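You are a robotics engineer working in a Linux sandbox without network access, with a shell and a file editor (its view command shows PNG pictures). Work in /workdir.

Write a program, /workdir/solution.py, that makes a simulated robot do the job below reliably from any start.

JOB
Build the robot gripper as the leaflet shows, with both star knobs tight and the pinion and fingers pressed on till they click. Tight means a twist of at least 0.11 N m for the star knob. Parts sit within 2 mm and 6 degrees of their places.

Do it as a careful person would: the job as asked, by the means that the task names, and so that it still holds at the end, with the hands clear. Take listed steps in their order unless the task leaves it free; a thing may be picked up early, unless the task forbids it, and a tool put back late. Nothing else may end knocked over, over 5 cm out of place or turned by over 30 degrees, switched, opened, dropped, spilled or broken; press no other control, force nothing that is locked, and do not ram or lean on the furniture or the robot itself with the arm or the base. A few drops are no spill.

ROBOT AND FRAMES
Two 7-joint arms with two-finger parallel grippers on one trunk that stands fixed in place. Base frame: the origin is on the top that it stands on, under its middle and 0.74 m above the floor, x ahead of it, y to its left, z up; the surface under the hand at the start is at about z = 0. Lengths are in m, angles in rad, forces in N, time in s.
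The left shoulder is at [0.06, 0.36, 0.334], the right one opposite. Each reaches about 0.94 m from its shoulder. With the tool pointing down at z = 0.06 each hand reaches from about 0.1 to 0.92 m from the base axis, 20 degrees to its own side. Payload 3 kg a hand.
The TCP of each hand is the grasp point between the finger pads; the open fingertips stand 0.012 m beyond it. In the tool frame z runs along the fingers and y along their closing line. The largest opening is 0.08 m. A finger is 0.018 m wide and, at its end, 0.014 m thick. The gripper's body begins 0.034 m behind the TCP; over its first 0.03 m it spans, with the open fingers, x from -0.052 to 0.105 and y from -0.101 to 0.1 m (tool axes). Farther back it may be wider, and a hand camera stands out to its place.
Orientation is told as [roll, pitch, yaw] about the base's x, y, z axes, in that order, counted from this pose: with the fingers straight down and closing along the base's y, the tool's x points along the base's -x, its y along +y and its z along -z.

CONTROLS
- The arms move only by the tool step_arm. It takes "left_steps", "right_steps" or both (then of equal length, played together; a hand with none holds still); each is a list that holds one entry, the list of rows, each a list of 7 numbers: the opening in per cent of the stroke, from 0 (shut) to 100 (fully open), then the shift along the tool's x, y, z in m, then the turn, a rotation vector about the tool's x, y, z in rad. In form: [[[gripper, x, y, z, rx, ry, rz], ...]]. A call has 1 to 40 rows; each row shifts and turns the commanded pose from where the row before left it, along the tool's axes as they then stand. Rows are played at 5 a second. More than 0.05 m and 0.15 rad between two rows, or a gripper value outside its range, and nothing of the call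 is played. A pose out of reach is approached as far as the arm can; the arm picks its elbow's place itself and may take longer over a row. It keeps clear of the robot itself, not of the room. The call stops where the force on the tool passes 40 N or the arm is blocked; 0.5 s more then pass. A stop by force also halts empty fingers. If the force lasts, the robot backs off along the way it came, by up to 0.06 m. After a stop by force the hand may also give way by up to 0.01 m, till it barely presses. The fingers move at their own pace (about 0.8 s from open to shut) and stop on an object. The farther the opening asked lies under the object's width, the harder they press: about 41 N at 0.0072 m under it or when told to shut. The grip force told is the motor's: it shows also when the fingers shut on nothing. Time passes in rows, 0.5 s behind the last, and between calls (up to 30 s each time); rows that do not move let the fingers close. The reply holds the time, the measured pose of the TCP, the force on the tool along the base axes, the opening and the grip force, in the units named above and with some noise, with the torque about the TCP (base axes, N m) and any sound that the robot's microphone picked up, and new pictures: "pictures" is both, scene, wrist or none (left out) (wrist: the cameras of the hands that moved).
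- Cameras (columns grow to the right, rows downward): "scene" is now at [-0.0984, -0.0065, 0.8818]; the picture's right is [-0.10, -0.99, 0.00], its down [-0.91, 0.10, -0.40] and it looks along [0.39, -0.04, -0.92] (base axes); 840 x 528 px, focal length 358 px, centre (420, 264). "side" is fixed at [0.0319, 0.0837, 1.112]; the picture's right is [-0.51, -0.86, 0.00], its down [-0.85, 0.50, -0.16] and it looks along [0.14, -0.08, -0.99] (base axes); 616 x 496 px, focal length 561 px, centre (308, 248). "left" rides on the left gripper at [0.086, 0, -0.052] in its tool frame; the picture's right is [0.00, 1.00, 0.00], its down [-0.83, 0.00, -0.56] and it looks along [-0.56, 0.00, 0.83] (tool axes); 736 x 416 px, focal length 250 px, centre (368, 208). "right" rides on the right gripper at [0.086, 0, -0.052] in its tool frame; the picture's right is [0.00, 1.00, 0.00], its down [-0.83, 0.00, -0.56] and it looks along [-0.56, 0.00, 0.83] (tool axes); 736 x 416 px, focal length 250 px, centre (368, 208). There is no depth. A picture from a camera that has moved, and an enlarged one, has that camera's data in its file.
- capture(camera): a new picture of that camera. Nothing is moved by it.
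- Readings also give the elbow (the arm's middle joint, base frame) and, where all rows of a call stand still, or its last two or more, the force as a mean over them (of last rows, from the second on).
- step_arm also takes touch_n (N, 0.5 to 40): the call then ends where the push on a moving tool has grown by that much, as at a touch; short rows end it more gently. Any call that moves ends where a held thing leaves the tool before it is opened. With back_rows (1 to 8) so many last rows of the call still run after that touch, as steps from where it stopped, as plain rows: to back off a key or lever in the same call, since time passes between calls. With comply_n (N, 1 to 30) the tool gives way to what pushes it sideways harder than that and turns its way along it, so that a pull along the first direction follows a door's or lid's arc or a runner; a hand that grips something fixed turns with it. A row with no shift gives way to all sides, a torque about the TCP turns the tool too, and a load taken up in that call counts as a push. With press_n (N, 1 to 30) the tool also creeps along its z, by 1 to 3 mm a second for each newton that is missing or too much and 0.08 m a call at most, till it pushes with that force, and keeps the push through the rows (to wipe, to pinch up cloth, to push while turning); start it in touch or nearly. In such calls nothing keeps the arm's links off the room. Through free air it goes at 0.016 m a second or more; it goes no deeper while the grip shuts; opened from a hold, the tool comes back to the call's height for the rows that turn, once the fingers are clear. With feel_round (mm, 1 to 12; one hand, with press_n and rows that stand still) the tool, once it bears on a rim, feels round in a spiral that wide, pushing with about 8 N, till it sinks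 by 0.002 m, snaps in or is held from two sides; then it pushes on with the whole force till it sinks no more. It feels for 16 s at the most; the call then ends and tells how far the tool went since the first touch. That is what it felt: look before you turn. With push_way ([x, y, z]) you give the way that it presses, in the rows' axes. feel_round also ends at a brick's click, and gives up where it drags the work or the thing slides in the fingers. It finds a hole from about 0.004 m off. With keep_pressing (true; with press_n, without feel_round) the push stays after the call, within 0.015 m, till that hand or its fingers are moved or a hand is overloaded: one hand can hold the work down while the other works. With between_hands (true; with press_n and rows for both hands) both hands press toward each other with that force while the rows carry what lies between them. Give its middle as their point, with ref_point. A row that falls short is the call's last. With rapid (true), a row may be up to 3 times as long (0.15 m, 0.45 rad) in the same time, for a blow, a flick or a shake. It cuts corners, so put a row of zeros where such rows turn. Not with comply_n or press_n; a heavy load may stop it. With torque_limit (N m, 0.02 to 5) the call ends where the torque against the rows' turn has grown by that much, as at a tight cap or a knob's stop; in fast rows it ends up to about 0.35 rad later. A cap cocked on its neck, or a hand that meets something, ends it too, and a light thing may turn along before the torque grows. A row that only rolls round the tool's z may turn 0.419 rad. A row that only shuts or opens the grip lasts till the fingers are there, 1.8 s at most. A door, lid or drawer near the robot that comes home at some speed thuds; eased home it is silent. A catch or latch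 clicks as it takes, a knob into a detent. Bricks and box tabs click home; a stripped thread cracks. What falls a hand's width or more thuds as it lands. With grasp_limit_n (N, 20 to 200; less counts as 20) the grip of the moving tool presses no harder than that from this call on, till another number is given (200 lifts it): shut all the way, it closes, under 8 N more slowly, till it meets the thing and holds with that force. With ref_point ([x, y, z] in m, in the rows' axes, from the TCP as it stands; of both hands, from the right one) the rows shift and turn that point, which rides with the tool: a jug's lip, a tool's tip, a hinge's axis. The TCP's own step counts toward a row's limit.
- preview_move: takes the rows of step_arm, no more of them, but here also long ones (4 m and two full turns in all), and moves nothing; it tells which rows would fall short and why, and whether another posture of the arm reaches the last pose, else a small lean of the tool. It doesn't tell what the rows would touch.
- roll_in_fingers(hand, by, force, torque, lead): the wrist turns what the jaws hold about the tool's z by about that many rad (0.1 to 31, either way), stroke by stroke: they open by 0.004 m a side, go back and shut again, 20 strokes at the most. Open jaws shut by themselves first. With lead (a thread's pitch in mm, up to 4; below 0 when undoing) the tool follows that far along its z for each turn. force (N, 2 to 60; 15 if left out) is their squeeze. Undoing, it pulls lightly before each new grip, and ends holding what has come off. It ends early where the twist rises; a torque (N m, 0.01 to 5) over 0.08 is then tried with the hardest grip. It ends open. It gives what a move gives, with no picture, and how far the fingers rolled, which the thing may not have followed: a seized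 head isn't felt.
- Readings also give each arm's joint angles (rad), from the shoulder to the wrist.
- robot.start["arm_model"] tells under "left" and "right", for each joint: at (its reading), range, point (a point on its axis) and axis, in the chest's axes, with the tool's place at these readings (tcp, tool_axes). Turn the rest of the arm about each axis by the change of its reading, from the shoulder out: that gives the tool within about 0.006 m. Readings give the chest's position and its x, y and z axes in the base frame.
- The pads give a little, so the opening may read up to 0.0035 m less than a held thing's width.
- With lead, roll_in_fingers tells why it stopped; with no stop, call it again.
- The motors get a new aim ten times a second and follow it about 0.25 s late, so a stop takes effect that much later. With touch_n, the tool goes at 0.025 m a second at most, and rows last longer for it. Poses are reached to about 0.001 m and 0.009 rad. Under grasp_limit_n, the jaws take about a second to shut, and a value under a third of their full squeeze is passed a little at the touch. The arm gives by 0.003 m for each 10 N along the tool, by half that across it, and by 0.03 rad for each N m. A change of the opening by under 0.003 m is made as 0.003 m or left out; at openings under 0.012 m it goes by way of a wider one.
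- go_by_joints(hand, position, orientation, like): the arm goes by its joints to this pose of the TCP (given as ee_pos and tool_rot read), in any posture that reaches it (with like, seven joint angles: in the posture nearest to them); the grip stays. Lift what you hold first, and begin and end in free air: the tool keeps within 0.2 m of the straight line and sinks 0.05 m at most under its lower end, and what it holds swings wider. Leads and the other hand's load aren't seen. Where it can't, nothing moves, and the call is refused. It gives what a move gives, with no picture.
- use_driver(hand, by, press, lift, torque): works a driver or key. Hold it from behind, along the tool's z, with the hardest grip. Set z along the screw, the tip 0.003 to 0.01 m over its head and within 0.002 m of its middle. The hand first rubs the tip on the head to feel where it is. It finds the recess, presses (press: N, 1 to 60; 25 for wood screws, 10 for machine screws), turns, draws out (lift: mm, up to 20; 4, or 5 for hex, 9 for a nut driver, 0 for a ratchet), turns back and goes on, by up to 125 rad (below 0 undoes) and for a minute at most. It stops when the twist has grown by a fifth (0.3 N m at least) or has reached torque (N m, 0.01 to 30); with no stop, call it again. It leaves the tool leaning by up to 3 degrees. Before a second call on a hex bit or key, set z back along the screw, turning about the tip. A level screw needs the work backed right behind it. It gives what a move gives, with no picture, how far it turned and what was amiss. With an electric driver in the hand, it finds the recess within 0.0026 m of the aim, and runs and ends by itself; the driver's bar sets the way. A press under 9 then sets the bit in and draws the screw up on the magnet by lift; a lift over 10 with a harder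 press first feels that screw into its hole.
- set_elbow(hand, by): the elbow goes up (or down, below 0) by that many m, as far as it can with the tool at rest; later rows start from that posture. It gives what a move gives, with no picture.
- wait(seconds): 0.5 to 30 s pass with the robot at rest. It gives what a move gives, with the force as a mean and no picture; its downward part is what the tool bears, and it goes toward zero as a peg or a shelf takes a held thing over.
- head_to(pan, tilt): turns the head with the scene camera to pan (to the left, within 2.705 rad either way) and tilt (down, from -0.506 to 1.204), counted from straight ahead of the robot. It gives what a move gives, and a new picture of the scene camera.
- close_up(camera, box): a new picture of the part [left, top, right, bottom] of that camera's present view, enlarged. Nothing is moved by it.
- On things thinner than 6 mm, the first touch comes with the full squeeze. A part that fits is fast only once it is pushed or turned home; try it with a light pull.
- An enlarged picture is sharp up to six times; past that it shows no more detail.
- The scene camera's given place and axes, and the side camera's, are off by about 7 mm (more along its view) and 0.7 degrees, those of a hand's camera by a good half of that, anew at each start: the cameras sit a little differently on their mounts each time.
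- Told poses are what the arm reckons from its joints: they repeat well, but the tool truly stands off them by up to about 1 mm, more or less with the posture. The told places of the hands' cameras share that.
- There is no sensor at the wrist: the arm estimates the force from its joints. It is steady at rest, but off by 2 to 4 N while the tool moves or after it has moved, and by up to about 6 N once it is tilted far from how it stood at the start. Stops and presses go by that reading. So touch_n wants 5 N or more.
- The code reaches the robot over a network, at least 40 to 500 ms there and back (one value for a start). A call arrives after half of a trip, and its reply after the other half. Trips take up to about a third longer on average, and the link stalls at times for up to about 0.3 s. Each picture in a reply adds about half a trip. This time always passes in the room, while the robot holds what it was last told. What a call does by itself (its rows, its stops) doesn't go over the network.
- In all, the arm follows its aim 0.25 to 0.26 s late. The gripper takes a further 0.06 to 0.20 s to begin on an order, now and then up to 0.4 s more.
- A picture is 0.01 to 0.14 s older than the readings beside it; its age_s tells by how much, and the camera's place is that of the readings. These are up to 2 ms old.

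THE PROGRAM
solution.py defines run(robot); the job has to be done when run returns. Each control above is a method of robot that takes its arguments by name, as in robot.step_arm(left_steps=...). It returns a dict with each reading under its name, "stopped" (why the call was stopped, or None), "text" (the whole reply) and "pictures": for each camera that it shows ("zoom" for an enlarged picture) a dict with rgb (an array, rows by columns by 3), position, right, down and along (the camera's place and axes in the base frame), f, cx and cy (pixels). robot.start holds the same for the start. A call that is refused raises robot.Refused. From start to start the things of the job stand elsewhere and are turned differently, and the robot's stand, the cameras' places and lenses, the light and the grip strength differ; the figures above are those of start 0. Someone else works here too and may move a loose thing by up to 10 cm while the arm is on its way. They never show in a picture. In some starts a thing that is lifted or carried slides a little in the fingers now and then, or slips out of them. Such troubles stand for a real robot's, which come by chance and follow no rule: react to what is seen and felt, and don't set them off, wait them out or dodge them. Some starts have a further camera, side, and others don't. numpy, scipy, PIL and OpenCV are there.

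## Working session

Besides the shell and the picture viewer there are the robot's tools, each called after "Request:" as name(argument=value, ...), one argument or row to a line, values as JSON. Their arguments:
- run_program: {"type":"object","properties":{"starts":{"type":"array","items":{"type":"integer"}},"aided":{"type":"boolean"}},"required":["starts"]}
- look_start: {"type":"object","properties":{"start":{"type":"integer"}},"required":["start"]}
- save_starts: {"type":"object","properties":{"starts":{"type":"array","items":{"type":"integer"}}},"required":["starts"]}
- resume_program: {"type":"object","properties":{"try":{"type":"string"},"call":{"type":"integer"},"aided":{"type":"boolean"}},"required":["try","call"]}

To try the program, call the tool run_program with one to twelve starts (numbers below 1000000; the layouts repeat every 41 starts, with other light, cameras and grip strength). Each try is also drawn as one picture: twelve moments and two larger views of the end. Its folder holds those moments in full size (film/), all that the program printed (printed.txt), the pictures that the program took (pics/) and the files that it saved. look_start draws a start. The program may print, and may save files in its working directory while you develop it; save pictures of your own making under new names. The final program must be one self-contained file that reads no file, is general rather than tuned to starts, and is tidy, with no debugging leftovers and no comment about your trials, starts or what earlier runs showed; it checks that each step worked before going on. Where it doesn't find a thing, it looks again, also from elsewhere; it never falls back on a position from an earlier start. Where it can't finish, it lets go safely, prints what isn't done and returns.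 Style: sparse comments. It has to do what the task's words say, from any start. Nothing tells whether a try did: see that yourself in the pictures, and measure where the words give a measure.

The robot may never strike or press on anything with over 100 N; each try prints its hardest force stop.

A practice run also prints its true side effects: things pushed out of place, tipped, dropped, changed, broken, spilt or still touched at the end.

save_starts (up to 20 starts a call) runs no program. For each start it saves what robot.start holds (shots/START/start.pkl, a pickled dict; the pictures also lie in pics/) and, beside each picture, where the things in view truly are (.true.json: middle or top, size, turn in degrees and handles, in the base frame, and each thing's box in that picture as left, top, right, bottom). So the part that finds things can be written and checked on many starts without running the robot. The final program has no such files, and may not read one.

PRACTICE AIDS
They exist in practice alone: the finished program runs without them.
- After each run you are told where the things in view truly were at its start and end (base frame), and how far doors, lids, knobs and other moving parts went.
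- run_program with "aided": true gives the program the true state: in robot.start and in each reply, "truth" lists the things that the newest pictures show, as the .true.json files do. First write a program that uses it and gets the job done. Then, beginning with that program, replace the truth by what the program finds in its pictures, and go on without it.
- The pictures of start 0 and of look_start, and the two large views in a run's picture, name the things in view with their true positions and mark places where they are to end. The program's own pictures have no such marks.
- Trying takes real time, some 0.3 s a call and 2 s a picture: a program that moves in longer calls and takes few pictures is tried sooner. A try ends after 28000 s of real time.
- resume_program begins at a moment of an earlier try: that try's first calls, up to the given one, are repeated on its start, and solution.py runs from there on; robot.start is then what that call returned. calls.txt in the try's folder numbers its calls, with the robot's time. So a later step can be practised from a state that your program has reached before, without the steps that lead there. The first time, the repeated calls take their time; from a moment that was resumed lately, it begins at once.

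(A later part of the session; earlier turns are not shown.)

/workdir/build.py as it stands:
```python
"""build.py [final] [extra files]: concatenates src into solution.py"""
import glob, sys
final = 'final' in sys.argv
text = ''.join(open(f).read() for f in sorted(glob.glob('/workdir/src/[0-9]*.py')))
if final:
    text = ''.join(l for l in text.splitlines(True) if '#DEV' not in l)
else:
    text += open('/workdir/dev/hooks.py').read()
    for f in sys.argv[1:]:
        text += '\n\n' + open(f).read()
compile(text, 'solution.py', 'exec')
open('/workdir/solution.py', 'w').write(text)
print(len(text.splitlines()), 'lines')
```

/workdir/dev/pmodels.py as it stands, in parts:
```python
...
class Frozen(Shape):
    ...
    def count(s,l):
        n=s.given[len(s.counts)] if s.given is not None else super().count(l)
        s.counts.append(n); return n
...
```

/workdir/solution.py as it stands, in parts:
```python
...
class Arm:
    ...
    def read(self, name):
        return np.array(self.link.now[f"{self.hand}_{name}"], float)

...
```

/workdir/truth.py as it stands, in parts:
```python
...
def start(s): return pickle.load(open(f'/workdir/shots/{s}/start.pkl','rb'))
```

```bash
cd /workdir; python - <<'E'
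f='src/30_kin.py'; s=open(f).read().rstrip('\n')+'\n'; open(f,'w').write(s)
E
python build.py final; python - <<'E'
import re; src=open('/workdir/solution.py').read()
print([src[:m.start()].count('\n') for m in re.finditer(r'\n\n\n\n',src)])
E
cp src/* old/src_040/; cp solution.py old/final_040.py; md5sum solution.py; tail -20 solution.py
```

```text
2448 lines
[]
59db2bf8c98c2181e5698bc5e11b5e5f  solution.py
        for n, step in enumerate(STEPS[1:], 1):
            found.append((f"fitting a {step.kind}", partial(self.fit, n)))
            if step.kind == "knob":
                found.append(("tightening a knob", partial(self.tighten, n)))
        return found


def run(robot):
    job = Job(robot)
    tasks = job.tasks()
    for k, (name, step) in enumerate(tasks):
        trouble = job.persist(step)
        if trouble:
            print(f"Stopped, since {trouble}. Not done: {', '.join(name for name, _ in tasks[k:])}.")
            break
    else:
        print("The gripper is built.")
    if job.persist(job.withdraw, 2):
        job.persist(job.set_down_here, 1)
        print("The arms could not be parked.")
```

Request:
run_program(
  starts=[1000,1001,1002,1003,1004,1005,1006,1007,1008,1009,1010,1011],
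)

```text
start 1000: the program ran to its end; ended at 1642 s after 646 calls; force stops 1, the hardest at 48 N; side effects: none; picture: runs/040_start1000/film.png
truly, at the start (base frame, m): gripper body middle [0.32, -0.05, 0.03], turned -90.0 degrees; servo middle [0.191, 0.196, 0.021], turned 93.0 degrees; slotted cover middle [0.425, -0.235, 0.015], turned -90.0 degrees; toothed rack middle [0.257, -0.063, 0.018], turned 108.0 degrees; spacer middle [0.132, 0.023, 0.009], turned -114.0 degrees; finger tip middle [0.434, -0.047, 0.014], turned -116.0 degrees; toothed rack middle [0.364, 0.146, 0.018], turned -45.0 degrees; spacer middle [0.123, 0.145, 0.009], turned 132.0 degrees; finger tip middle [0.403, 0.004, 0.014], turned -109.0 degrees; pinion middle [0.379, -0.043, 0.004], turned 86.0 degrees; star knob middle [0.278, -0.426, 0.007], turned -109.0 degrees; gripper finger middle [0.288, -0.2, 0.007], turned -126.0 degrees; star knob middle [0.409, -0.118, 0.007], turned -5.0 degrees; gripper finger middle [0.227, 0.027, 0.007], turned 50.0 degrees; leaflet middle [0.613, -0.032, 0.133], turned -89.0 degrees; carton of orange filament middle [0.46, -0.526, 0.105], turned -85.0 degrees
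truly, at the end (base frame, m): gripper body middle [0.305, -0.043, 0.03], turned -72.0 degrees; servo middle [0.301, -0.033, 0.025], turned -72.0 degrees; slotted cover middle [0.305, -0.043, 0.05], turned -72.0 degrees; toothed rack middle [0.321, -0.037, 0.048], turned 108.0 degrees; spacer middle [0.285, 0.018, 0.039], turned -137.0 degrees; finger tip middle [0.315, -0.07, 0.1], turned -72.0 degrees; toothed rack middle [0.288, -0.048, 0.048], turned -72.0 degrees; spacer middle [0.325, -0.104, 0.039], turned 63.0 degrees; finger tip middle [0.294, -0.014, 0.1], turned -72.0 degrees; pinion middle [0.304, -0.043, 0.044], turned 107.0 degrees; star knob middle [0.324, -0.104, 0.059], turned -22.0 degrees; gripper finger middle [0.306, -0.073, 0.082], turned -72.0 degrees; star knob middle [0.285, 0.018, 0.059], turned -108.0 degrees; gripper finger middle [0.303, -0.011, 0.082], turned 108.0 degrees; carton of orange filament middle [0.46, -0.526, 0.105], turned -85.0 degrees; gearbox cover middle [0.4, 0.575, 0.012], turned -85.0 degrees
The gripper is built.

start 1001: the program ran to its end; ended at 1502 s after 603 calls; force stops 0; side effects: none; picture: runs/040_start1001/film.png
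truly, at the start (base frame, m): gripper body middle [0.263, -0.423, 0.03], turned -69.0 degrees; servo middle [0.121, 0.017, 0.021], turned 67.0 degrees; slotted cover middle [0.426, -0.324, 0.015], turned -90.0 degrees; toothed rack middle [0.416, -0.079, 0.018], turned 29.0 degrees; spacer middle [0.358, -0.224, 0.009], turned 150.0 degrees; finger tip middle [0.192, -0.046, 0.014], turned 168.0 degrees; toothed rack middle [0.291, -0.211, 0.018], turned -42.0 degrees; spacer middle [0.432, 0.072, 0.009], turned -147.0 degrees; finger tip middle [0.177, -0.462, 0.014], turned 91.0 degrees; pinion middle [0.18, 0.039, 0.004], turned 86.0 degrees; star knob middle [0.294, -0.133, 0.007], turned -116.0 degrees; gripper finger middle [0.365, -0.464, 0.007], turned -102.0 degrees; star knob middle [0.379, -0.17, 0.007], turned -60.0 degrees; gripper finger middle [0.298, -0.307, 0.007], turned -163.0 degrees; leaflet middle [0.615, -0.125, 0.133], turned -91.0 degrees; carton of orange filament middle [0.46, -0.626, 0.105], turned -85.0 degrees
truly, at the end (base frame, m): gripper body middle [0.321, 0.017, 0.03], turned 88.0 degrees; servo middle [0.32, 0.007, 0.025], turned 87.0 degrees; slotted cover middle [0.32, 0.017, 0.05], turned -92.0 degrees; toothed rack middle [0.338, 0.016, 0.048], turned 88.0 degrees; spacer middle [0.318, -0.047, 0.039], turned 171.0 degrees; finger tip middle [0.32, 0.047, 0.1], turned -92.0 degrees; toothed rack middle [0.303, 0.018, 0.048], turned -92.0 degrees; spacer middle [0.322, 0.081, 0.039], turned -151.0 degrees; finger tip middle [0.321, -0.013, 0.1], turned -91.0 degrees; pinion middle [0.321, 0.017, 0.044], turned 42.0 degrees; star knob middle [0.319, -0.047, 0.059], turned 15.0 degrees; gripper finger middle [0.329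, 0.046, 0.082], turned 88.0 degrees; star knob middle [0.323, 0.081, 0.059], turned 134.0 degrees; gripper finger middle [0.312, -0.012, 0.082], turned -92.0 degrees; carton of orange filament middle [0.46, -0.626, 0.105], turned -85.0 degrees; carton of grey filament middle [0.46, -0.62, 0.035], turned -92.0 degrees
The gripper is built.

start 1002: the program ran to its end; ended at 1494 s after 619 calls; force stops 0; side effects: none; picture: runs/040_start1002/film.png
truly, at the start (base frame, m): gripper body middle [0.267, 0.053, 0.03], turned 1.0 degrees; servo middle [0.175, 0.236, 0.021], turned 86.0 degrees; slotted cover middle [0.425, -0.135, 0.015], turned -90.0 degrees; toothed rack middle [0.297, -0.096, 0.018], turned -150.0 degrees; spacer middle [0.285, -0.001, 0.009], turned -138.0 degrees; finger tip middle [0.569, -0.192, 0.014], turned 42.0 degrees; toothed rack middle [0.262, 0.223, 0.018], turned -82.0 degrees; spacer middle [0.392, -0.006, 0.009], turned 1.0 degrees; finger tip middle [0.154, -0.228, 0.014], turned -92.0 degrees; pinion middle [0.252, 0.131, 0.004], turned 64.0 degrees; star knob middle [0.319, 0.239, 0.007], turned 120.0 degrees; gripper finger middle [0.105, 0.068, 0.007], turned 166.0 degrees; star knob middle [0.115, -0.083, 0.007], turned 57.0 degrees; gripper finger middle [0.107, -0.172, 0.007], turned -149.0 degrees; leaflet middle [0.587, 0.173, 0.133], turned -91.0 degrees; carton of orange filament middle [0.46, -0.426, 0.105], turned -85.0 degrees
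truly, at the end (base frame, m): gripper body middle [0.362, 0.119, 0.03], turned 89.0 degrees; servo middle [0.361, 0.109, 0.025], turned 88.0 degrees; slotted cover middle [0.361, 0.119, 0.05], turned -91.0 degrees; toothed rack middle [0.344, 0.12, 0.048], turned -91.0 degrees; spacer middle [0.363, 0.183, 0.039], turned -141.0 degrees; finger tip middle [0.36, 0.149, 0.1], turned 89.0 degrees; toothed rack middle [0.379, 0.119, 0.048], turned 89.0 degrees; spacer middle [0.36, 0.055, 0.039], turned 23.0 degrees; finger tip middle [0.362, 0.09, 0.1], turned 89.0 degrees; pinion middle [0.362, 0.119, 0.044], turned 20.0 degrees; star knob middle [0.363, 0.183, 0.059], turned -46.0 degrees; gripper finger middle [0.37, 0.149, 0.082], turned 89.0 degrees; star knob middle [0.36, 0.055, 0.059], turned 4.0 degrees; gripper finger middle [0.352, 0.09, 0.082], turned -91.0 degrees; carton of orange filament middle [0.46, -0.426, 0.105], turned -85.0 degrees; thumb nut middle [0.3, 0.62, 0.007], turned -90.0 degrees
The gripper is built.

start 1003: the program ran to its end; ended at 1574 s after 584 calls; force stops 0; side effects: none; picture: runs/040_start1003/film.png
truly, at the start (base frame, m): gripper body middle [0.409, 0.184, 0.03], turned -128.0 degrees; servo middle [0.489, 0.403, 0.021], turned -12.0 degrees; slotted cover middle [0.434, -0.048, 0.015], turned -89.0 degrees; toothed rack middle [0.036, 0.208, 0.018], turned 14.0 degrees; spacer middle [0.308, 0.179, 0.009], turned 40.0 degrees; finger tip middle [0.145, 0.109, 0.014], turned -132.0 degrees; toothed rack middle [0.293, 0.312, 0.018], turned 137.0 degrees; spacer middle [0.252, 0.223, 0.009], turned -39.0 degrees; finger tip middle [0.214, 0.039, 0.014], turned 94.0 degrees; pinion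 middle [0.167, 0.22, 0.004], turned 18.0 degrees; star knob middle [0.246, 0.117, 0.007], turned -114.0 degrees; gripper finger middle [0.126, -0.176, 0.007], turned 29.0 degrees; star knob middle [0.318, -0.061, 0.007], turned -119.0 degrees; gripper finger middle [0.301, 0.099, 0.007], turned -104.0 degrees; leaflet middle [0.624, 0.153, 0.133], turned -89.0 degrees; thumb nut middle [0.3, 0.66, 0.007], turned -90.0 degrees
truly, at the end (base frame, m): gripper body middle [0.421, 0.16, 0.03], turned -91.0 degrees; servo middle [0.421, 0.171, 0.025], turned -90.0 degrees; slotted cover middle [0.421, 0.161, 0.05], turned -91.0 degrees; toothed rack middle [0.439, 0.161, 0.048], turned 89.0 degrees; spacer middle [0.421, 0.096, 0.039], turned 17.0 degrees; finger tip middle [0.421, 0.191, 0.1], turned 89.0 degrees; toothed rack middle [0.404, 0.161, 0.048], turned -91.0 degrees; spacer middle [0.423, 0.224, 0.039], turned -55.0 degrees; finger tip middle [0.423, 0.13, 0.1], turned 89.0 degrees; pinion middle [0.421, 0.161, 0.044], turned -114.0 degrees; star knob middle [0.422, 0.224, 0.059], turned 28.0 degrees; gripper finger middle [0.43, 0.191, 0.082], turned 89.0 degrees; star knob middle [0.42, 0.096, 0.059], turned 81.0 degrees; gripper finger middle [0.413, 0.131, 0.082], turned -91.0 degrees; thumb nut middle [0.3, 0.66, 0.007], turned -90.0 degrees; thumb nut middle [0.24, 0.66, 0.007], turned -90.0 degrees
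The gripper is built.

start 1004: the program ran to its end; ended at 1517 s after 629 calls; force stops 0; side effects: none; picture: runs/040_start1004/film.png
truly, at the start (base frame, m): gripper body middle [0.227, 0.202, 0.03], turned 131.0 degrees; servo middle [0.257, 0.058, 0.021], turned -95.0 degrees; slotted cover middle [0.425, -0.135, 0.015], turned -90.0 degrees; toothed rack middle [0.338, 0.116, 0.018], turned -75.0 degrees; spacer middle [0.431, 0.288, 0.009], turned 59.0 degrees; finger tip middle [0.389, 0.027, 0.014], turned -98.0 degrees; toothed rack middle [0.125, 0.064, 0.018], turned 82.0 degrees; spacer middle [0.187, 0.341, 0.009], turned -52.0 degrees; finger tip middle [0.39, -0.02, 0.014], turned 131.0 degrees; pinion middle [0.348, 0.224, 0.004], turned 94.0 degrees; star knob middle [0.28, -0.174, 0.007], turned -95.0 degrees; gripper finger middle [0.457, 0.082, 0.007], turned 70.0 degrees; star knob middle [0.205, -0.268, 0.007], turned 64.0 degrees; gripper finger middle [0.313, -0.051, 0.007], turned -55.0 degrees; leaflet middle [0.615, -0.04, 0.133], turned -92.0 degrees; thumb nut middle [0.3, 0.56, 0.007], turned -90.0 degrees
truly, at the end (base frame, m): gripper body middle [0.261, 0.078, 0.03], turned 29.0 degrees; servo middle [0.253, 0.074, 0.025], turned 28.0 degrees; slotted cover middle [0.262, 0.079, 0.05], turned 29.0 degrees; toothed rack middle [0.27, 0.064, 0.048], turned 29.0 degrees; spacer middle [0.317, 0.11, 0.039], turned -159.0 degrees; finger tip middle [0.236, 0.063, 0.1], turned -151.0 degrees; toothed rack middle [0.254, 0.094, 0.048], turned -151.0 degrees; spacer middle [0.205, 0.047, 0.039], turned 119.0 degrees; finger tip middle [0.287, 0.095, 0.1], turned -151.0 degrees; pinion middle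 [0.262, 0.078, 0.044], turned -152.0 degrees; star knob middle [0.317, 0.109, 0.059], turned -104.0 degrees; gripper finger middle [0.232, 0.072, 0.082], turned -151.0 degrees; star knob middle [0.206, 0.047, 0.059], turned 165.0 degrees; gripper finger middle [0.292, 0.086, 0.082], turned 29.0 degrees; carton of orange filament middle [0.46, -0.426, 0.105], turned -85.0 degrees; thumb nut middle [0.3, 0.62, 0.007], turned -90.0 degrees
The gripper is built.

start 1005: the program ran to its end; ended at 1625 s after 589 calls; force stops 1, the hardest at 40 N; side effects: none; picture: runs/040_start1005/film.png
truly, at the start (base frame, m): gripper body middle [0.241, -0.191, 0.03], turned 87.0 degrees; servo middle [0.292, 0.151, 0.021], turned 152.0 degrees; slotted cover middle [0.433, -0.124, 0.015], turned -89.0 degrees; toothed rack middle [0.261, -0.014, 0.018], turned -25.0 degrees; spacer middle [0.448, 0.012, 0.009], turned 85.0 degrees; finger tip middle [0.153, -0.234, 0.014], turned 86.0 degrees; toothed rack middle [0.402, 0.264, 0.018], turned -152.0 degrees; spacer middle [0.259, 0.274, 0.009], turned -8.0 degrees; finger tip middle [0.498, -0.012, 0.014], turned -130.0 degrees; pinion middle [0.424, 0.106, 0.004], turned -57.0 degrees; star knob middle [0.366, 0.108, 0.007], turned 96.0 degrees; gripper finger middle [0.362, 0.023, 0.007], turned -126.0 degrees; star knob middle [0.329, -0.183, 0.007], turned -140.0 degrees; gripper finger middle [0.323, -0.093, 0.007], turned -20.0 degrees; leaflet middle [0.635, 0.059, 0.133], turned -90.0 degrees; carton of orange filament middle [0.46, -0.426, 0.105], turned -85.0 degrees
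truly, at the end (base frame, m): gripper body middle [0.3, 0.118, 0.03], turned 30.0 degrees; servo middle [0.291, 0.113, 0.025], turned 30.0 degrees; slotted cover middle [0.3, 0.118, 0.05], turned -150.0 degrees; toothed rack middle [0.308, 0.102, 0.048], turned 30.0 degrees; spacer middle [0.355, 0.15, 0.039], turned 92.0 degrees; finger tip middle [0.274, 0.103, 0.1], turned -150.0 degrees; toothed rack middle [0.291, 0.133, 0.048], turned -150.0 degrees; spacer middle [0.244, 0.086, 0.039], turned -113.0 degrees; finger tip middle [0.325, 0.133, 0.1], turned -150.0 degrees; pinion middle [0.3, 0.118, 0.044], turned -106.0 degrees; star knob middle [0.355, 0.15, 0.059], turned -107.0 degrees; gripper finger middle [0.33, 0.125, 0.082], turned 30.0 degrees; star knob middle [0.244, 0.086, 0.059], turned -172.0 degrees; gripper finger middle [0.269, 0.111, 0.082], turned -150.0 degrees; carton of orange filament middle [0.46, -0.426, 0.105], turned -85.0 degrees; thumb nut middle [0.3, 0.56, 0.007], turned -90.0 degrees
The gripper is built.

start 1006: the program ran to its end; ended at 1461 s after 573 calls; force stops 1, the hardest at 118 N; side effects: none; picture: runs/040_start1006/film.png
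truly, at the start (base frame, m): gripper body middle [0.143, -0.067, 0.03], turned -169.0 degrees; servo middle [0.028, -0.176, 0.021], turned 135.0 degrees; slotted cover middle [0.382, -0.297, 0.015], turned -90.0 degrees; toothed rack middle [0.215, 0.076, 0.018], turned 64.0 degrees; spacer middle [0.252, -0.124, 0.009], turned 67.0 degrees; finger tip middle [0.309, -0.226, 0.014], turned -9.0 degrees; toothed rack middle [0.383, -0.024, 0.018], turned -48.0 degrees; spacer middle [0.143, 0.136, 0.009], turned 61.0 degrees; finger tip middle [0.354, -0.191, 0.014], turned 170.0 degrees; pinion middle [0.318, 0.201, 0.004], turned 97.0 degrees; star knob middle [0.226, -0.347, 0.007], turned 176.0 degrees; gripper finger middle [0.284, 0.011, 0.007], turned -140.0 degrees; star knob middle [0.106, -0.154, 0.007], turned 53.0 degrees; gripper finger middle [0.322, -0.115, 0.007], turned 58.0 degrees; leaflet middle [0.575, -0.033, 0.133], turned -90.0 degrees; carton of orange filament middle [0.41, -0.576, 0.105], turned -85.0 degrees
truly, at the end (base frame, m): gripper body middle [0.404, 0.218, 0.03], turned -94.0 degrees; servo middle [0.405, 0.228, 0.025], turned -93.0 degrees; slotted cover middle [0.404, 0.218, 0.05], turned -94.0 degrees; toothed rack middle [0.421, 0.217, 0.048], turned 86.0 degrees; spacer middle [0.409, 0.282, 0.039], turned 138.0 degrees; finger tip middle [0.404, 0.249, 0.1], turned 86.0 degrees; toothed rack middle [0.387, 0.219, 0.048], turned -94.0 degrees; spacer middle [0.4, 0.154, 0.039], turned 33.0 degrees; finger tip middle [0.404, 0.188, 0.1], turned -94.0 degrees; pinion middle [0.404, 0.218, 0.044], turned 87.0 degrees; star knob middle [0.409, 0.282, 0.059], turned -11.0 degrees; gripper finger middle [0.414, 0.248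, 0.082], turned 86.0 degrees; star knob middle [0.4, 0.154, 0.059], turned -38.0 degrees; gripper finger middle [0.394, 0.189, 0.082], turned -94.0 degrees; carton of orange filament middle [0.41, -0.576, 0.105], turned -85.0 degrees; carton of grey filament middle [0.41, -0.57, 0.035], turned -92.0 degrees
The gripper is built.

start 1007: the program ran to its end; ended at 1720 s after 692 calls; force stops 1, the hardest at 40 N; side effects: none; picture: runs/040_start1007/film.png
truly, at the start (base frame, m): gripper body middle [0.313, -0.098, 0.03], turned -10.0 degrees; servo middle [0.264, 0.061, 0.021], turned -43.0 degrees; slotted cover middle [0.425, -0.235, 0.015], turned -90.0 degrees; toothed rack middle [0.104, 0.187, 0.018], turned 100.0 degrees; spacer middle [0.384, -0.024, 0.009], turned -8.0 degrees; finger tip middle [0.456, -0.128, 0.014], turned 141.0 degrees; toothed rack middle [0.186, 0.003, 0.018], turned -38.0 degrees; spacer middle [0.469, 0.072, 0.009], turned -174.0 degrees; finger tip middle [0.334, -0.285, 0.014], turned -72.0 degrees; pinion middle [0.452, 0.13, 0.004], turned 113.0 degrees; star knob middle [0.053, -0.193, 0.007], turned -94.0 degrees; gripper finger middle [0.259, -0.264, 0.007], turned -120.0 degrees; star knob middle [0.348, 0.012, 0.007], turned 96.0 degrees; gripper finger middle [0.275, -0.358, 0.007], turned -148.0 degrees; leaflet middle [0.62, -0.052, 0.133], turned -90.0 degrees; carton of orange filament middle [0.46, -0.526, 0.105], turned -85.0 degrees
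truly, at the end (base frame, m): gripper body middle [0.379, 0.14, 0.03], turned -93.0 degrees; servo middle [0.38, 0.15, 0.025], turned -92.0 degrees; slotted cover middle [0.379, 0.141, 0.05], turned -93.0 degrees; toothed rack middle [0.396, 0.14, 0.048], turned 87.0 degrees; spacer middle [0.375, 0.077, 0.039], turned 3.0 degrees; finger tip middle [0.379, 0.11, 0.1], turned 87.0 degrees; toothed rack middle [0.362, 0.141, 0.048], turned -93.0 degrees; spacer middle [0.382, 0.205, 0.039], turned -154.0 degrees; finger tip middle [0.379, 0.171, 0.1], turned -93.0 degrees; pinion middle [0.379, 0.14, 0.044], turned 133.0 degrees; star knob middle [0.376, 0.077, 0.059], turned 143.0 degrees; gripper finger middle [0.389, 0.17, 0.082], turned 87.0 degrees; star knob middle [0.382, 0.204, 0.059], turned -49.0 degrees; gripper finger middle [0.37, 0.11, 0.082], turned -93.0 degrees; carton of orange filament middle [0.466, -0.55, 0.105], turned -76.0 degrees; gearbox cover middle [0.4, 0.575, 0.012], turned -85.0 degrees
The gripper is built.

start 1008: the program ran to its end; ended at 1456 s after 539 calls; force stops 0; side effects: none; picture: runs/040_start1008/film.png
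truly, at the start (base frame, m): gripper body middle [0.147, 0.16, 0.03], turned -132.0 degrees; servo middle [0.267, 0.292, 0.021], turned -1.0 degrees; slotted cover middle [0.432, -0.123, 0.015], turned -91.0 degrees; toothed rack middle [0.279, 0.054, 0.018], turned 63.0 degrees; spacer middle [0.365, 0.086, 0.009], turned -44.0 degrees; finger tip middle [0.193, -0.021, 0.014], turned 73.0 degrees; toothed rack middle [0.315, -0.051, 0.018], turned 103.0 degrees; spacer middle [0.348, 0.185, 0.009], turned -87.0 degrees; finger tip middle [0.379, 0.008, 0.014], turned -103.0 degrees; pinion middle [0.338, 0.3, 0.004], turned 39.0 degrees; star knob middle [0.201, -0.116, 0.007], turned -133.0 degrees; gripper finger middle [0.261, -0.209, 0.007], turned -32.0 degrees; star knob middle [0.319, 0.124, 0.007], turned 93.0 degrees; gripper finger middle [0.103, -0.205, 0.007], turned 54.0 degrees; leaflet middle [0.589, -0.07, 0.133], turned -93.0 degrees; thumb nut middle [0.3, 0.56, 0.007], turned -90.0 degrees
truly, at the end (base frame, m): gripper body middle [0.41, 0.198, 0.03], turned 87.0 degrees; servo middle [0.41, 0.187, 0.025], turned 87.0 degrees; slotted cover middle [0.409, 0.198, 0.05], turned -93.0 degrees; toothed rack middle [0.427, 0.196, 0.048], turned 87.0 degrees; spacer middle [0.413, 0.262, 0.039], turned -73.0 degrees; finger tip middle [0.41, 0.167, 0.1], turned 87.0 degrees; toothed rack middle [0.393, 0.198, 0.048], turned -93.0 degrees; spacer middle [0.406, 0.134, 0.039], turned -140.0 degrees; finger tip middle [0.41, 0.227, 0.1], turned 87.0 degrees; pinion middle [0.41, 0.197, 0.044], turned -4.0 degrees; star knob middle [0.406, 0.134, 0.059], turned 112.0 degrees; gripper finger middle [0.42, 0.227, 0.082], turned 87.0 degrees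; star knob middle [0.413, 0.262, 0.059], turned -51.0 degrees; gripper finger middle [0.4, 0.168, 0.082], turned -93.0 degrees; carton of orange filament middle [0.46, -0.426, 0.105], turned -85.0 degrees; thumb nut middle [0.3, 0.56, 0.007], turned -90.0 degrees
The gripper is built.

start 1009: the program ran to its end; ended at 1577 s after 578 calls; force stops 0; side effects: none; picture: runs/040_start1009/film.png
truly, at the start (base frame, m): gripper body middle [0.403, -0.102, 0.03], turned -5.0 degrees; servo middle [0.26, 0.26, 0.021], turned 31.0 degrees; slotted cover middle [0.423, -0.233, 0.015], turned -92.0 degrees; toothed rack middle [0.271, 0.112, 0.018], turned -22.0 degrees; spacer middle [0.23, 0.001, 0.009], turned -39.0 degrees; finger tip middle [0.205, -0.152, 0.014], turned -165.0 degrees; toothed rack middle [0.338, 0.028, 0.018], turned 50.0 degrees; spacer middle [0.26, -0.074, 0.009], turned 111.0 degrees; finger tip middle [0.225, -0.292, 0.014], turned -57.0 degrees; pinion middle [0.188, 0.208, 0.004], turned -87.0 degrees; star knob middle [0.384, -0.031, 0.007], turned 2.0 degrees; gripper finger middle [0.155, 0.055, 0.007], turned 86.0 degrees; star knob middle [0.165, -0.142, 0.007], turned 10.0 degrees; gripper finger middle [0.227, -0.392, 0.007], turned -45.0 degrees; leaflet middle [0.625, -0.076, 0.133], turned -88.0 degrees; carton of orange filament middle [0.46, -0.526, 0.105], turned -85.0 degrees
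truly, at the end (base frame, m): gripper body middle [0.4, 0.124, 0.03], turned -62.0 degrees; servo middle [0.396, 0.133, 0.025], turned -60.0 degrees; slotted cover middle [0.401, 0.124, 0.05], turned -62.0 degrees; toothed rack middle [0.385, 0.116, 0.048], turned -62.0 degrees; spacer middle [0.431, 0.068, 0.039], turned -55.0 degrees; finger tip middle [0.417, 0.099, 0.1], turned -62.0 degrees; toothed rack middle [0.415, 0.133, 0.048], turned 118.0 degrees; spacer middle [0.37, 0.181, 0.039], turned 140.0 degrees; finger tip middle [0.386, 0.151, 0.1], turned 118.0 degrees; pinion middle [0.4, 0.124, 0.044], turned -106.0 degrees; star knob middle [0.431, 0.068, 0.059], turned 166.0 degrees; gripper finger middle [0.408, 0.094, 0.082], turned -62.0 degrees; star knob middle [0.37, 0.181, 0.059], turned -27.0 degrees; gripper finger middle [0.394, 0.155, 0.082], turned 118.0 degrees; carton of orange filament middle [0.46, -0.526, 0.105], turned -85.0 degrees; thumb nut middle [0.3, 0.52, 0.007], turned -90.0 degrees
The gripper is built.

start 1010: the program ran to its end; ended at 1556 s after 629 calls; force stops 1, the hardest at 40 N; side effects: none; picture: runs/040_start1010/film.png
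truly, at the start (base frame, m): gripper body middle [0.236, 0.212, 0.03], turned 85.0 degrees; servo middle [0.43, 0.046, 0.021], turned -20.0 degrees; slotted cover middle [0.425, -0.335, 0.015], turned -90.0 degrees; toothed rack middle [0.396, -0.145, 0.018], turned 82.0 degrees; finger tip middle [0.354, -0.202, 0.014], turned 97.0 degrees; toothed rack middle [0.261, -0.279, 0.018], turned 31.0 degrees; spacer middle [0.324, -0.129, 0.009], turned -5.0 degrees; finger tip middle [0.288, -0.066, 0.014], turned -126.0 degrees; pinion middle [0.202, 0.058, 0.004], turned 16.0 degrees; star knob middle [0.251, 0.02, 0.007], turned 166.0 degrees; gripper finger middle [0.145, -0.169, 0.007], turned -139.0 degrees; star knob middle [0.268, -0.429, 0.007], turned 144.0 degrees; gripper finger middle [0.495, -0.328, 0.007], turned 169.0 degrees; leaflet middle [0.624, -0.15, 0.133], turned -90.0 degrees; carton of orange filament middle [0.46, -0.626, 0.105], turned -85.0 degrees; carton of grey filament middle [0.46, -0.62, 0.035], turned -92.0 degrees
truly, at the end (base frame, m): gripper body middle [0.335, 0.061, 0.03], turned -90.0 degrees; servo middle [0.335, 0.071, 0.025], turned -89.0 degrees; slotted cover middle [0.335, 0.061, 0.05], turned -89.0 degrees; toothed rack middle [0.318, 0.06, 0.048], turned -90.0 degrees; finger tip middle [0.337, 0.03, 0.1], turned 90.0 degrees; toothed rack middle [0.353, 0.061, 0.048], turned 90.0 degrees; spacer middle [0.336, -0.003, 0.039], turned 29.0 degrees; finger tip middle [0.335, 0.092, 0.1], turned 90.0 degrees; pinion middle [0.335, 0.061, 0.044], turned 1.0 degrees; star knob middle [0.336, -0.003, 0.059], turned -46.0 degrees; gripper finger middle [0.344, 0.091, 0.082], turned 90.0 degrees; star knob middle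 [0.335, 0.125, 0.059], turned -150.0 degrees; gripper finger middle [0.328, 0.03, 0.082], turned -90.0 degrees; carton of orange filament middle [0.46, -0.626, 0.105], turned -85.0 degrees; carton of grey filament middle [0.46, -0.62, 0.035], turned -92.0 degrees; gearbox cover middle [0.4, 0.475, 0.012], turned -85.0 degrees
The gripper is built.

start 1011: the program ran to its end; ended at 1550 s after 566 calls; force stops 0; side effects: none; picture: runs/040_start1011/film.png
truly, at the start (base frame, m): gripper body middle [0.189, 0.042, 0.03], turned -7.0 degrees; servo middle [0.437, -0.012, 0.021], turned -59.0 degrees; slotted cover middle [0.425, -0.135, 0.015], turned -90.0 degrees; toothed rack middle [0.412, 0.173, 0.018], turned 101.0 degrees; spacer middle [0.34, -0.065, 0.009], turned 119.0 degrees; finger tip middle [0.348, 0.038, 0.014], turned 127.0 degrees; toothed rack middle [0.306, 0.122, 0.018], turned -32.0 degrees; spacer middle [0.505, 0.272, 0.009], turned 99.0 degrees; finger tip middle [0.162, -0.116, 0.014], turned -49.0 degrees; pinion middle [0.338, 0.345, 0.004], turned 64.0 degrees; star knob middle [0.093, -0.055, 0.007], turned 180.0 degrees; gripper finger middle [0.499, -0.174, 0.007], turned -62.0 degrees; star knob middle [0.329, -0.267, 0.007], turned -37.0 degrees; gripper finger middle [0.278, -0.037, 0.007], turned -170.0 degrees; leaflet middle [0.624, 0.05, 0.133], turned -90.0 degrees; carton of orange filament middle [0.46, -0.426, 0.105], turned -85.0 degrees
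truly, at the end (base frame, m): gripper body middle [0.341, 0.222, 0.03], turned -121.0 degrees; servo middle [0.346, 0.231, 0.025], turned -121.0 degrees; slotted cover middle [0.341, 0.222, 0.05], turned -120.0 degrees; toothed rack middle [0.356, 0.214, 0.048], turned 59.0 degrees; spacer middle [0.309, 0.167, 0.039], turned 157.0 degrees; finger tip middle [0.327, 0.196, 0.1], turned 59.0 degrees; toothed rack middle [0.326, 0.231, 0.048], turned -121.0 degrees; spacer middle [0.373, 0.277, 0.039], turned 113.0 degrees; finger tip middle [0.356, 0.249, 0.1], turned 59.0 degrees; pinion middle [0.341, 0.222, 0.044], turned 61.0 degrees; star knob middle [0.373, 0.277, 0.059], turned -55.0 degrees; gripper finger middle [0.364, 0.244, 0.082], turned 59.0 degrees; star knob middle [0.308, 0.167, 0.059], turned -168.0 degrees; gripper finger middle [0.318, 0.201, 0.082], turned -121.0 degrees; carton of orange filament middle [0.46, -0.426, 0.105], turned -85.0 degrees; thumb nut middle [0.3, 0.62, 0.007], turned -90.0 degrees
The gripper is built.
```

```bash
cd /workdir; md5sum solution.py; ls runs/040_start1006 runs/040_start1006/film; ls runs/040_start1006/pics | wc -l; cat runs/040_start1006/printed.txt; sed -n 1,140p runs/040_start1006/calls.txt | awk '{printf "%s:%s:%s ", $1,$2,substr($4,1,2)}'
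```

```text
59db2bf8c98c2181e5698bc5e11b5e5f  solution.py
runs/040_start1006:
calls.txt
film
film.png
pics
printed.txt
solution.py

runs/040_start1006/film:
00_0s.png
01_36s.png
02_75s.png
03_172s.png
04_252s.png
05_349s.png
06_487s.png
07_688s.png
08_899s.png
09_1109s.png
10_1296s.png
11_1461s.png
308
The gripper is built.
1:1.4:he 2:2.9:st 3:4.5:st 4:6.8:go 5:9.1:go 6:10.2:he 7:10.3:ca 8:10.4:ca 9:13.8:cl 10:19.8:cl 11:21.3:cl 12:23.3:cl 13:28.6:cl 14:29.8:cl 15:33.4:cl 16:35.6:cl 17:36.4:cl 18:40.5:go 19:42.2:go 20:42.3:cl 21:43.9:go 22:43.9:cl 23:46.1:go 24:48.1:go 25:48.2:cl 26:50.7:go 27:50.7:cl 28:54.8:cl 29:61.5:st 30:64.8:go 31:64.8:cl 32:68.6:st 33:68.6:cl 34:70.5:st 35:70.5:cl 36:71.8:st 37:73.0:go 38:74.8:go 39:76.5:go 40:79.6:st 41:82.6:st 42:83.9:st 43:85.1:st 44:115.0:go 45:115.0:cl 46:115.4:ca 47:119.0:st 48:119.0:cl 49:120.8:st 50:120.9:cl 51:122.2:st 52:123.7:go 53:126.9:st 54:129.7:st 55:130.8:st 56:132.0:st 57:135.6:go 58:137.4:go 59:139.3:go 60:141.2:go 61:143.7:go 62:143.8:cl 63:145.5:go 64:145.6:cl 65:149.7:go 66:149.7:cl 67:151.2:go 68:151.3:cl 69:156.9:cl 70:158.9:st 71:171.8:go 72:175.1:go 73:177.6:go 74:180.2:go 75:180.2:cl 76:185.5:st 77:185.5:cl 78:186.8:st 79:186.8:cl 80:188.1:st 81:201.2:go 82:203.9:go 83:206.7:go 84:209.0:go 85:209.0:cl 86:212.4:st 87:212.5:cl 88:212.7:cl 89:214.0:st 90:217.4:st 91:218.6:st 92:220.5:st 93:220.5:cl 94:222.7:st 95:224.8:go 96:226.8:go 97:228.4:go 98:230.0:go 99:231.8:go 100:231.8:cl 101:236.6:st 102:236.7:cl 103:237.9:st 104:238.0:cl 105:239.2:st 106:240.4:go 107:240.5:cl 108:243.4:st 109:243.5:cl 110:243.7:cl 111:245.2:st 112:248.2:st 113:252.3:st 114:254.7:st 115:257.1:st 116:257.8:st 117:259.4:st 118:260.5:st 119:260.6:cl 120:262.5:st 121:263.4:go 122:267.4:go 123:267.5:cl 124:268.6:ca 125:272.1:st 126:272.1:cl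 127:273.4:st 128:273.4:cl 129:274.7:st 130:276.9:go 131:277.0:cl 132:280.2:st 133:280.2:cl 134:280.4:cl 135:281.9:st 136:286.2:st 137:287.4:st 138:288.6:st 139:288.6:cl 140:290.6:st 
```

View /workdir/runs/040_start1006/film.png

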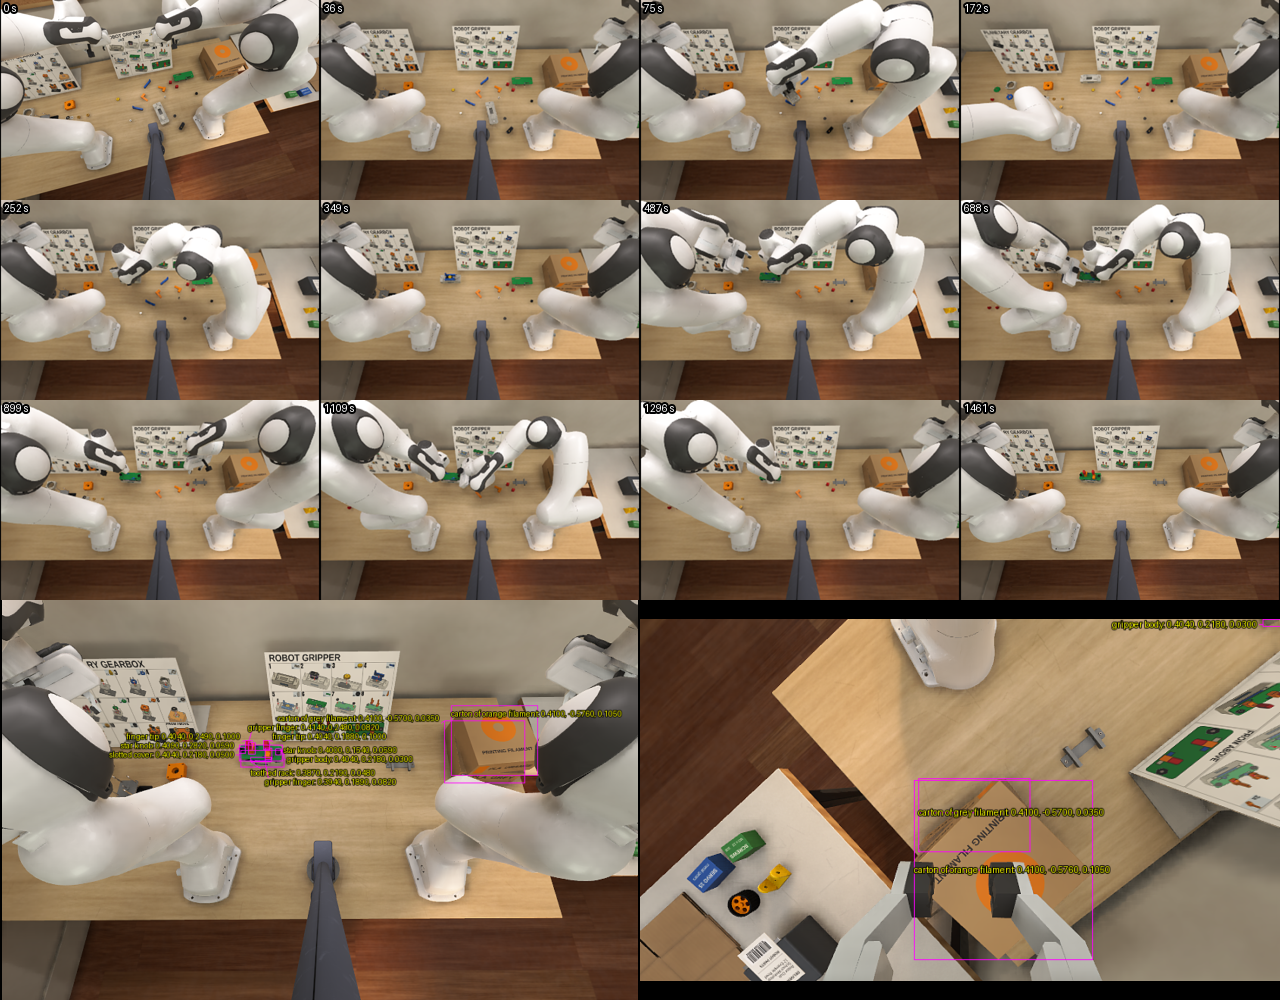

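View /workdir/runs/040_start1007/film.png

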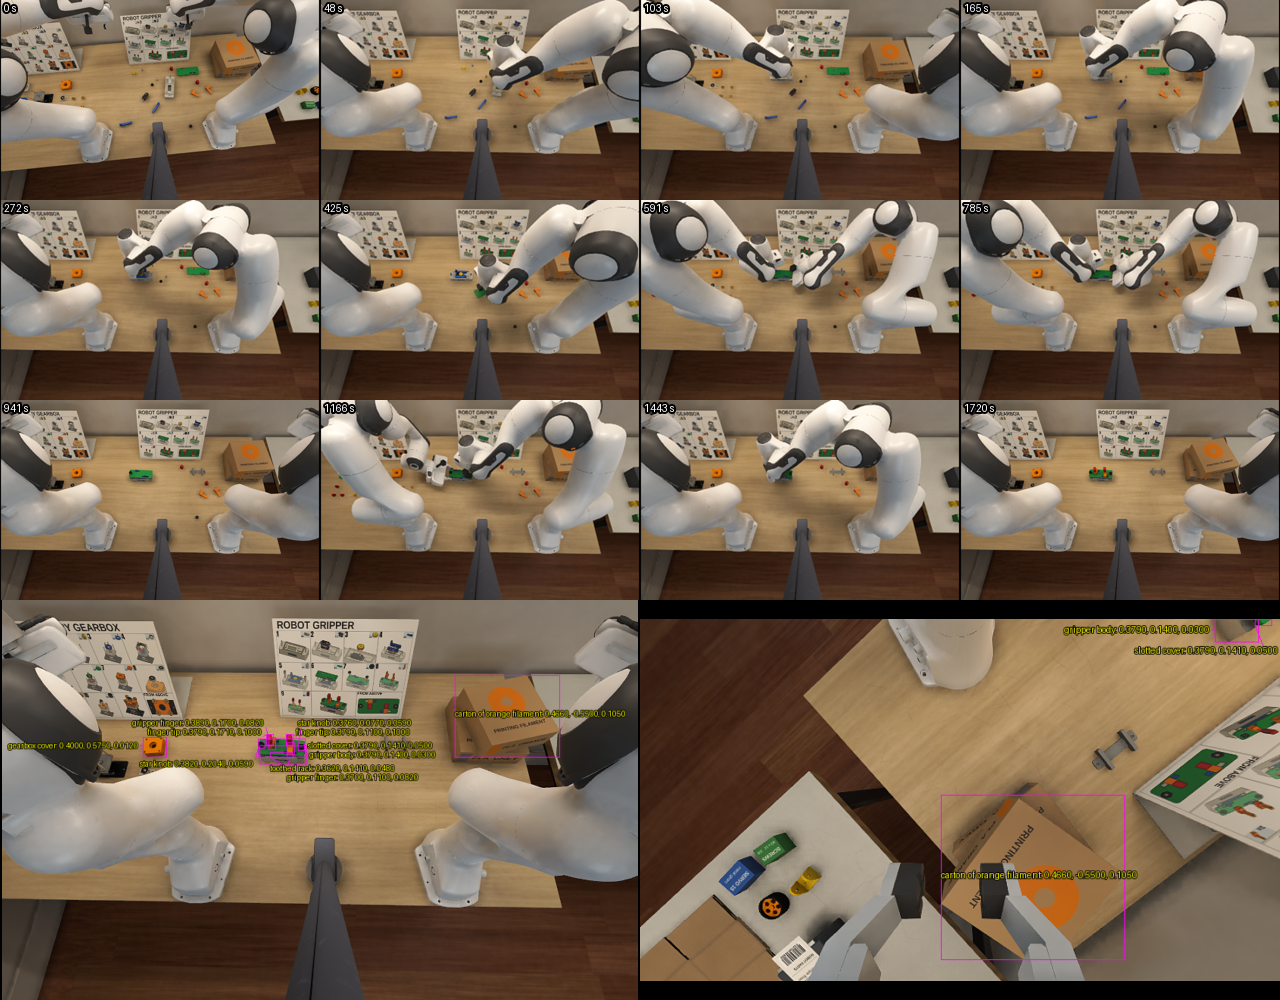

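```bash
cd /workdir && md5sum solution.py old/final_040.py && ls runs | tail -20 && wc -l src/* && ls runs/040_start1006 && wc -l runs/040_start1006/calls.txt && cat runs/040_start1006/printed.txt | head -40
```

```text
59db2bf8c98c2181e5698bc5e11b5e5f  solution.py
59db2bf8c98c2181e5698bc5e11b5e5f  old/final_040.py
037_start256
037_start259
037_start260
037_start261
037_start278
037_start279
038_start200
039_start256
040_start1000
040_start1001
040_start1002
040_start1003
040_start1004
040_start1005
040_start1006
040_start1007
040_start1008
040_start1009
040_start1010
040_start1011
    84 src/00_head.py
   120 src/10_shape.py
   123 src/15_parts.py
   180 src/20_fit.py
   248 src/25_find.py
    67 src/30_kin.py
    40 src/35_balls.py
   181 src/40_space.py
   199 src/50_arm.py
   114 src/60_rig.py
   240 src/65_scout.py
   384 src/70_handling.py
   166 src/75_plan.py
   256 src/80_build.py
    86 src/90_run.py
  2488 total
calls.txt
film
film.png
pics
printed.txt
solution.py
572 runs/040_start1006/calls.txt
The gripper is built.
```

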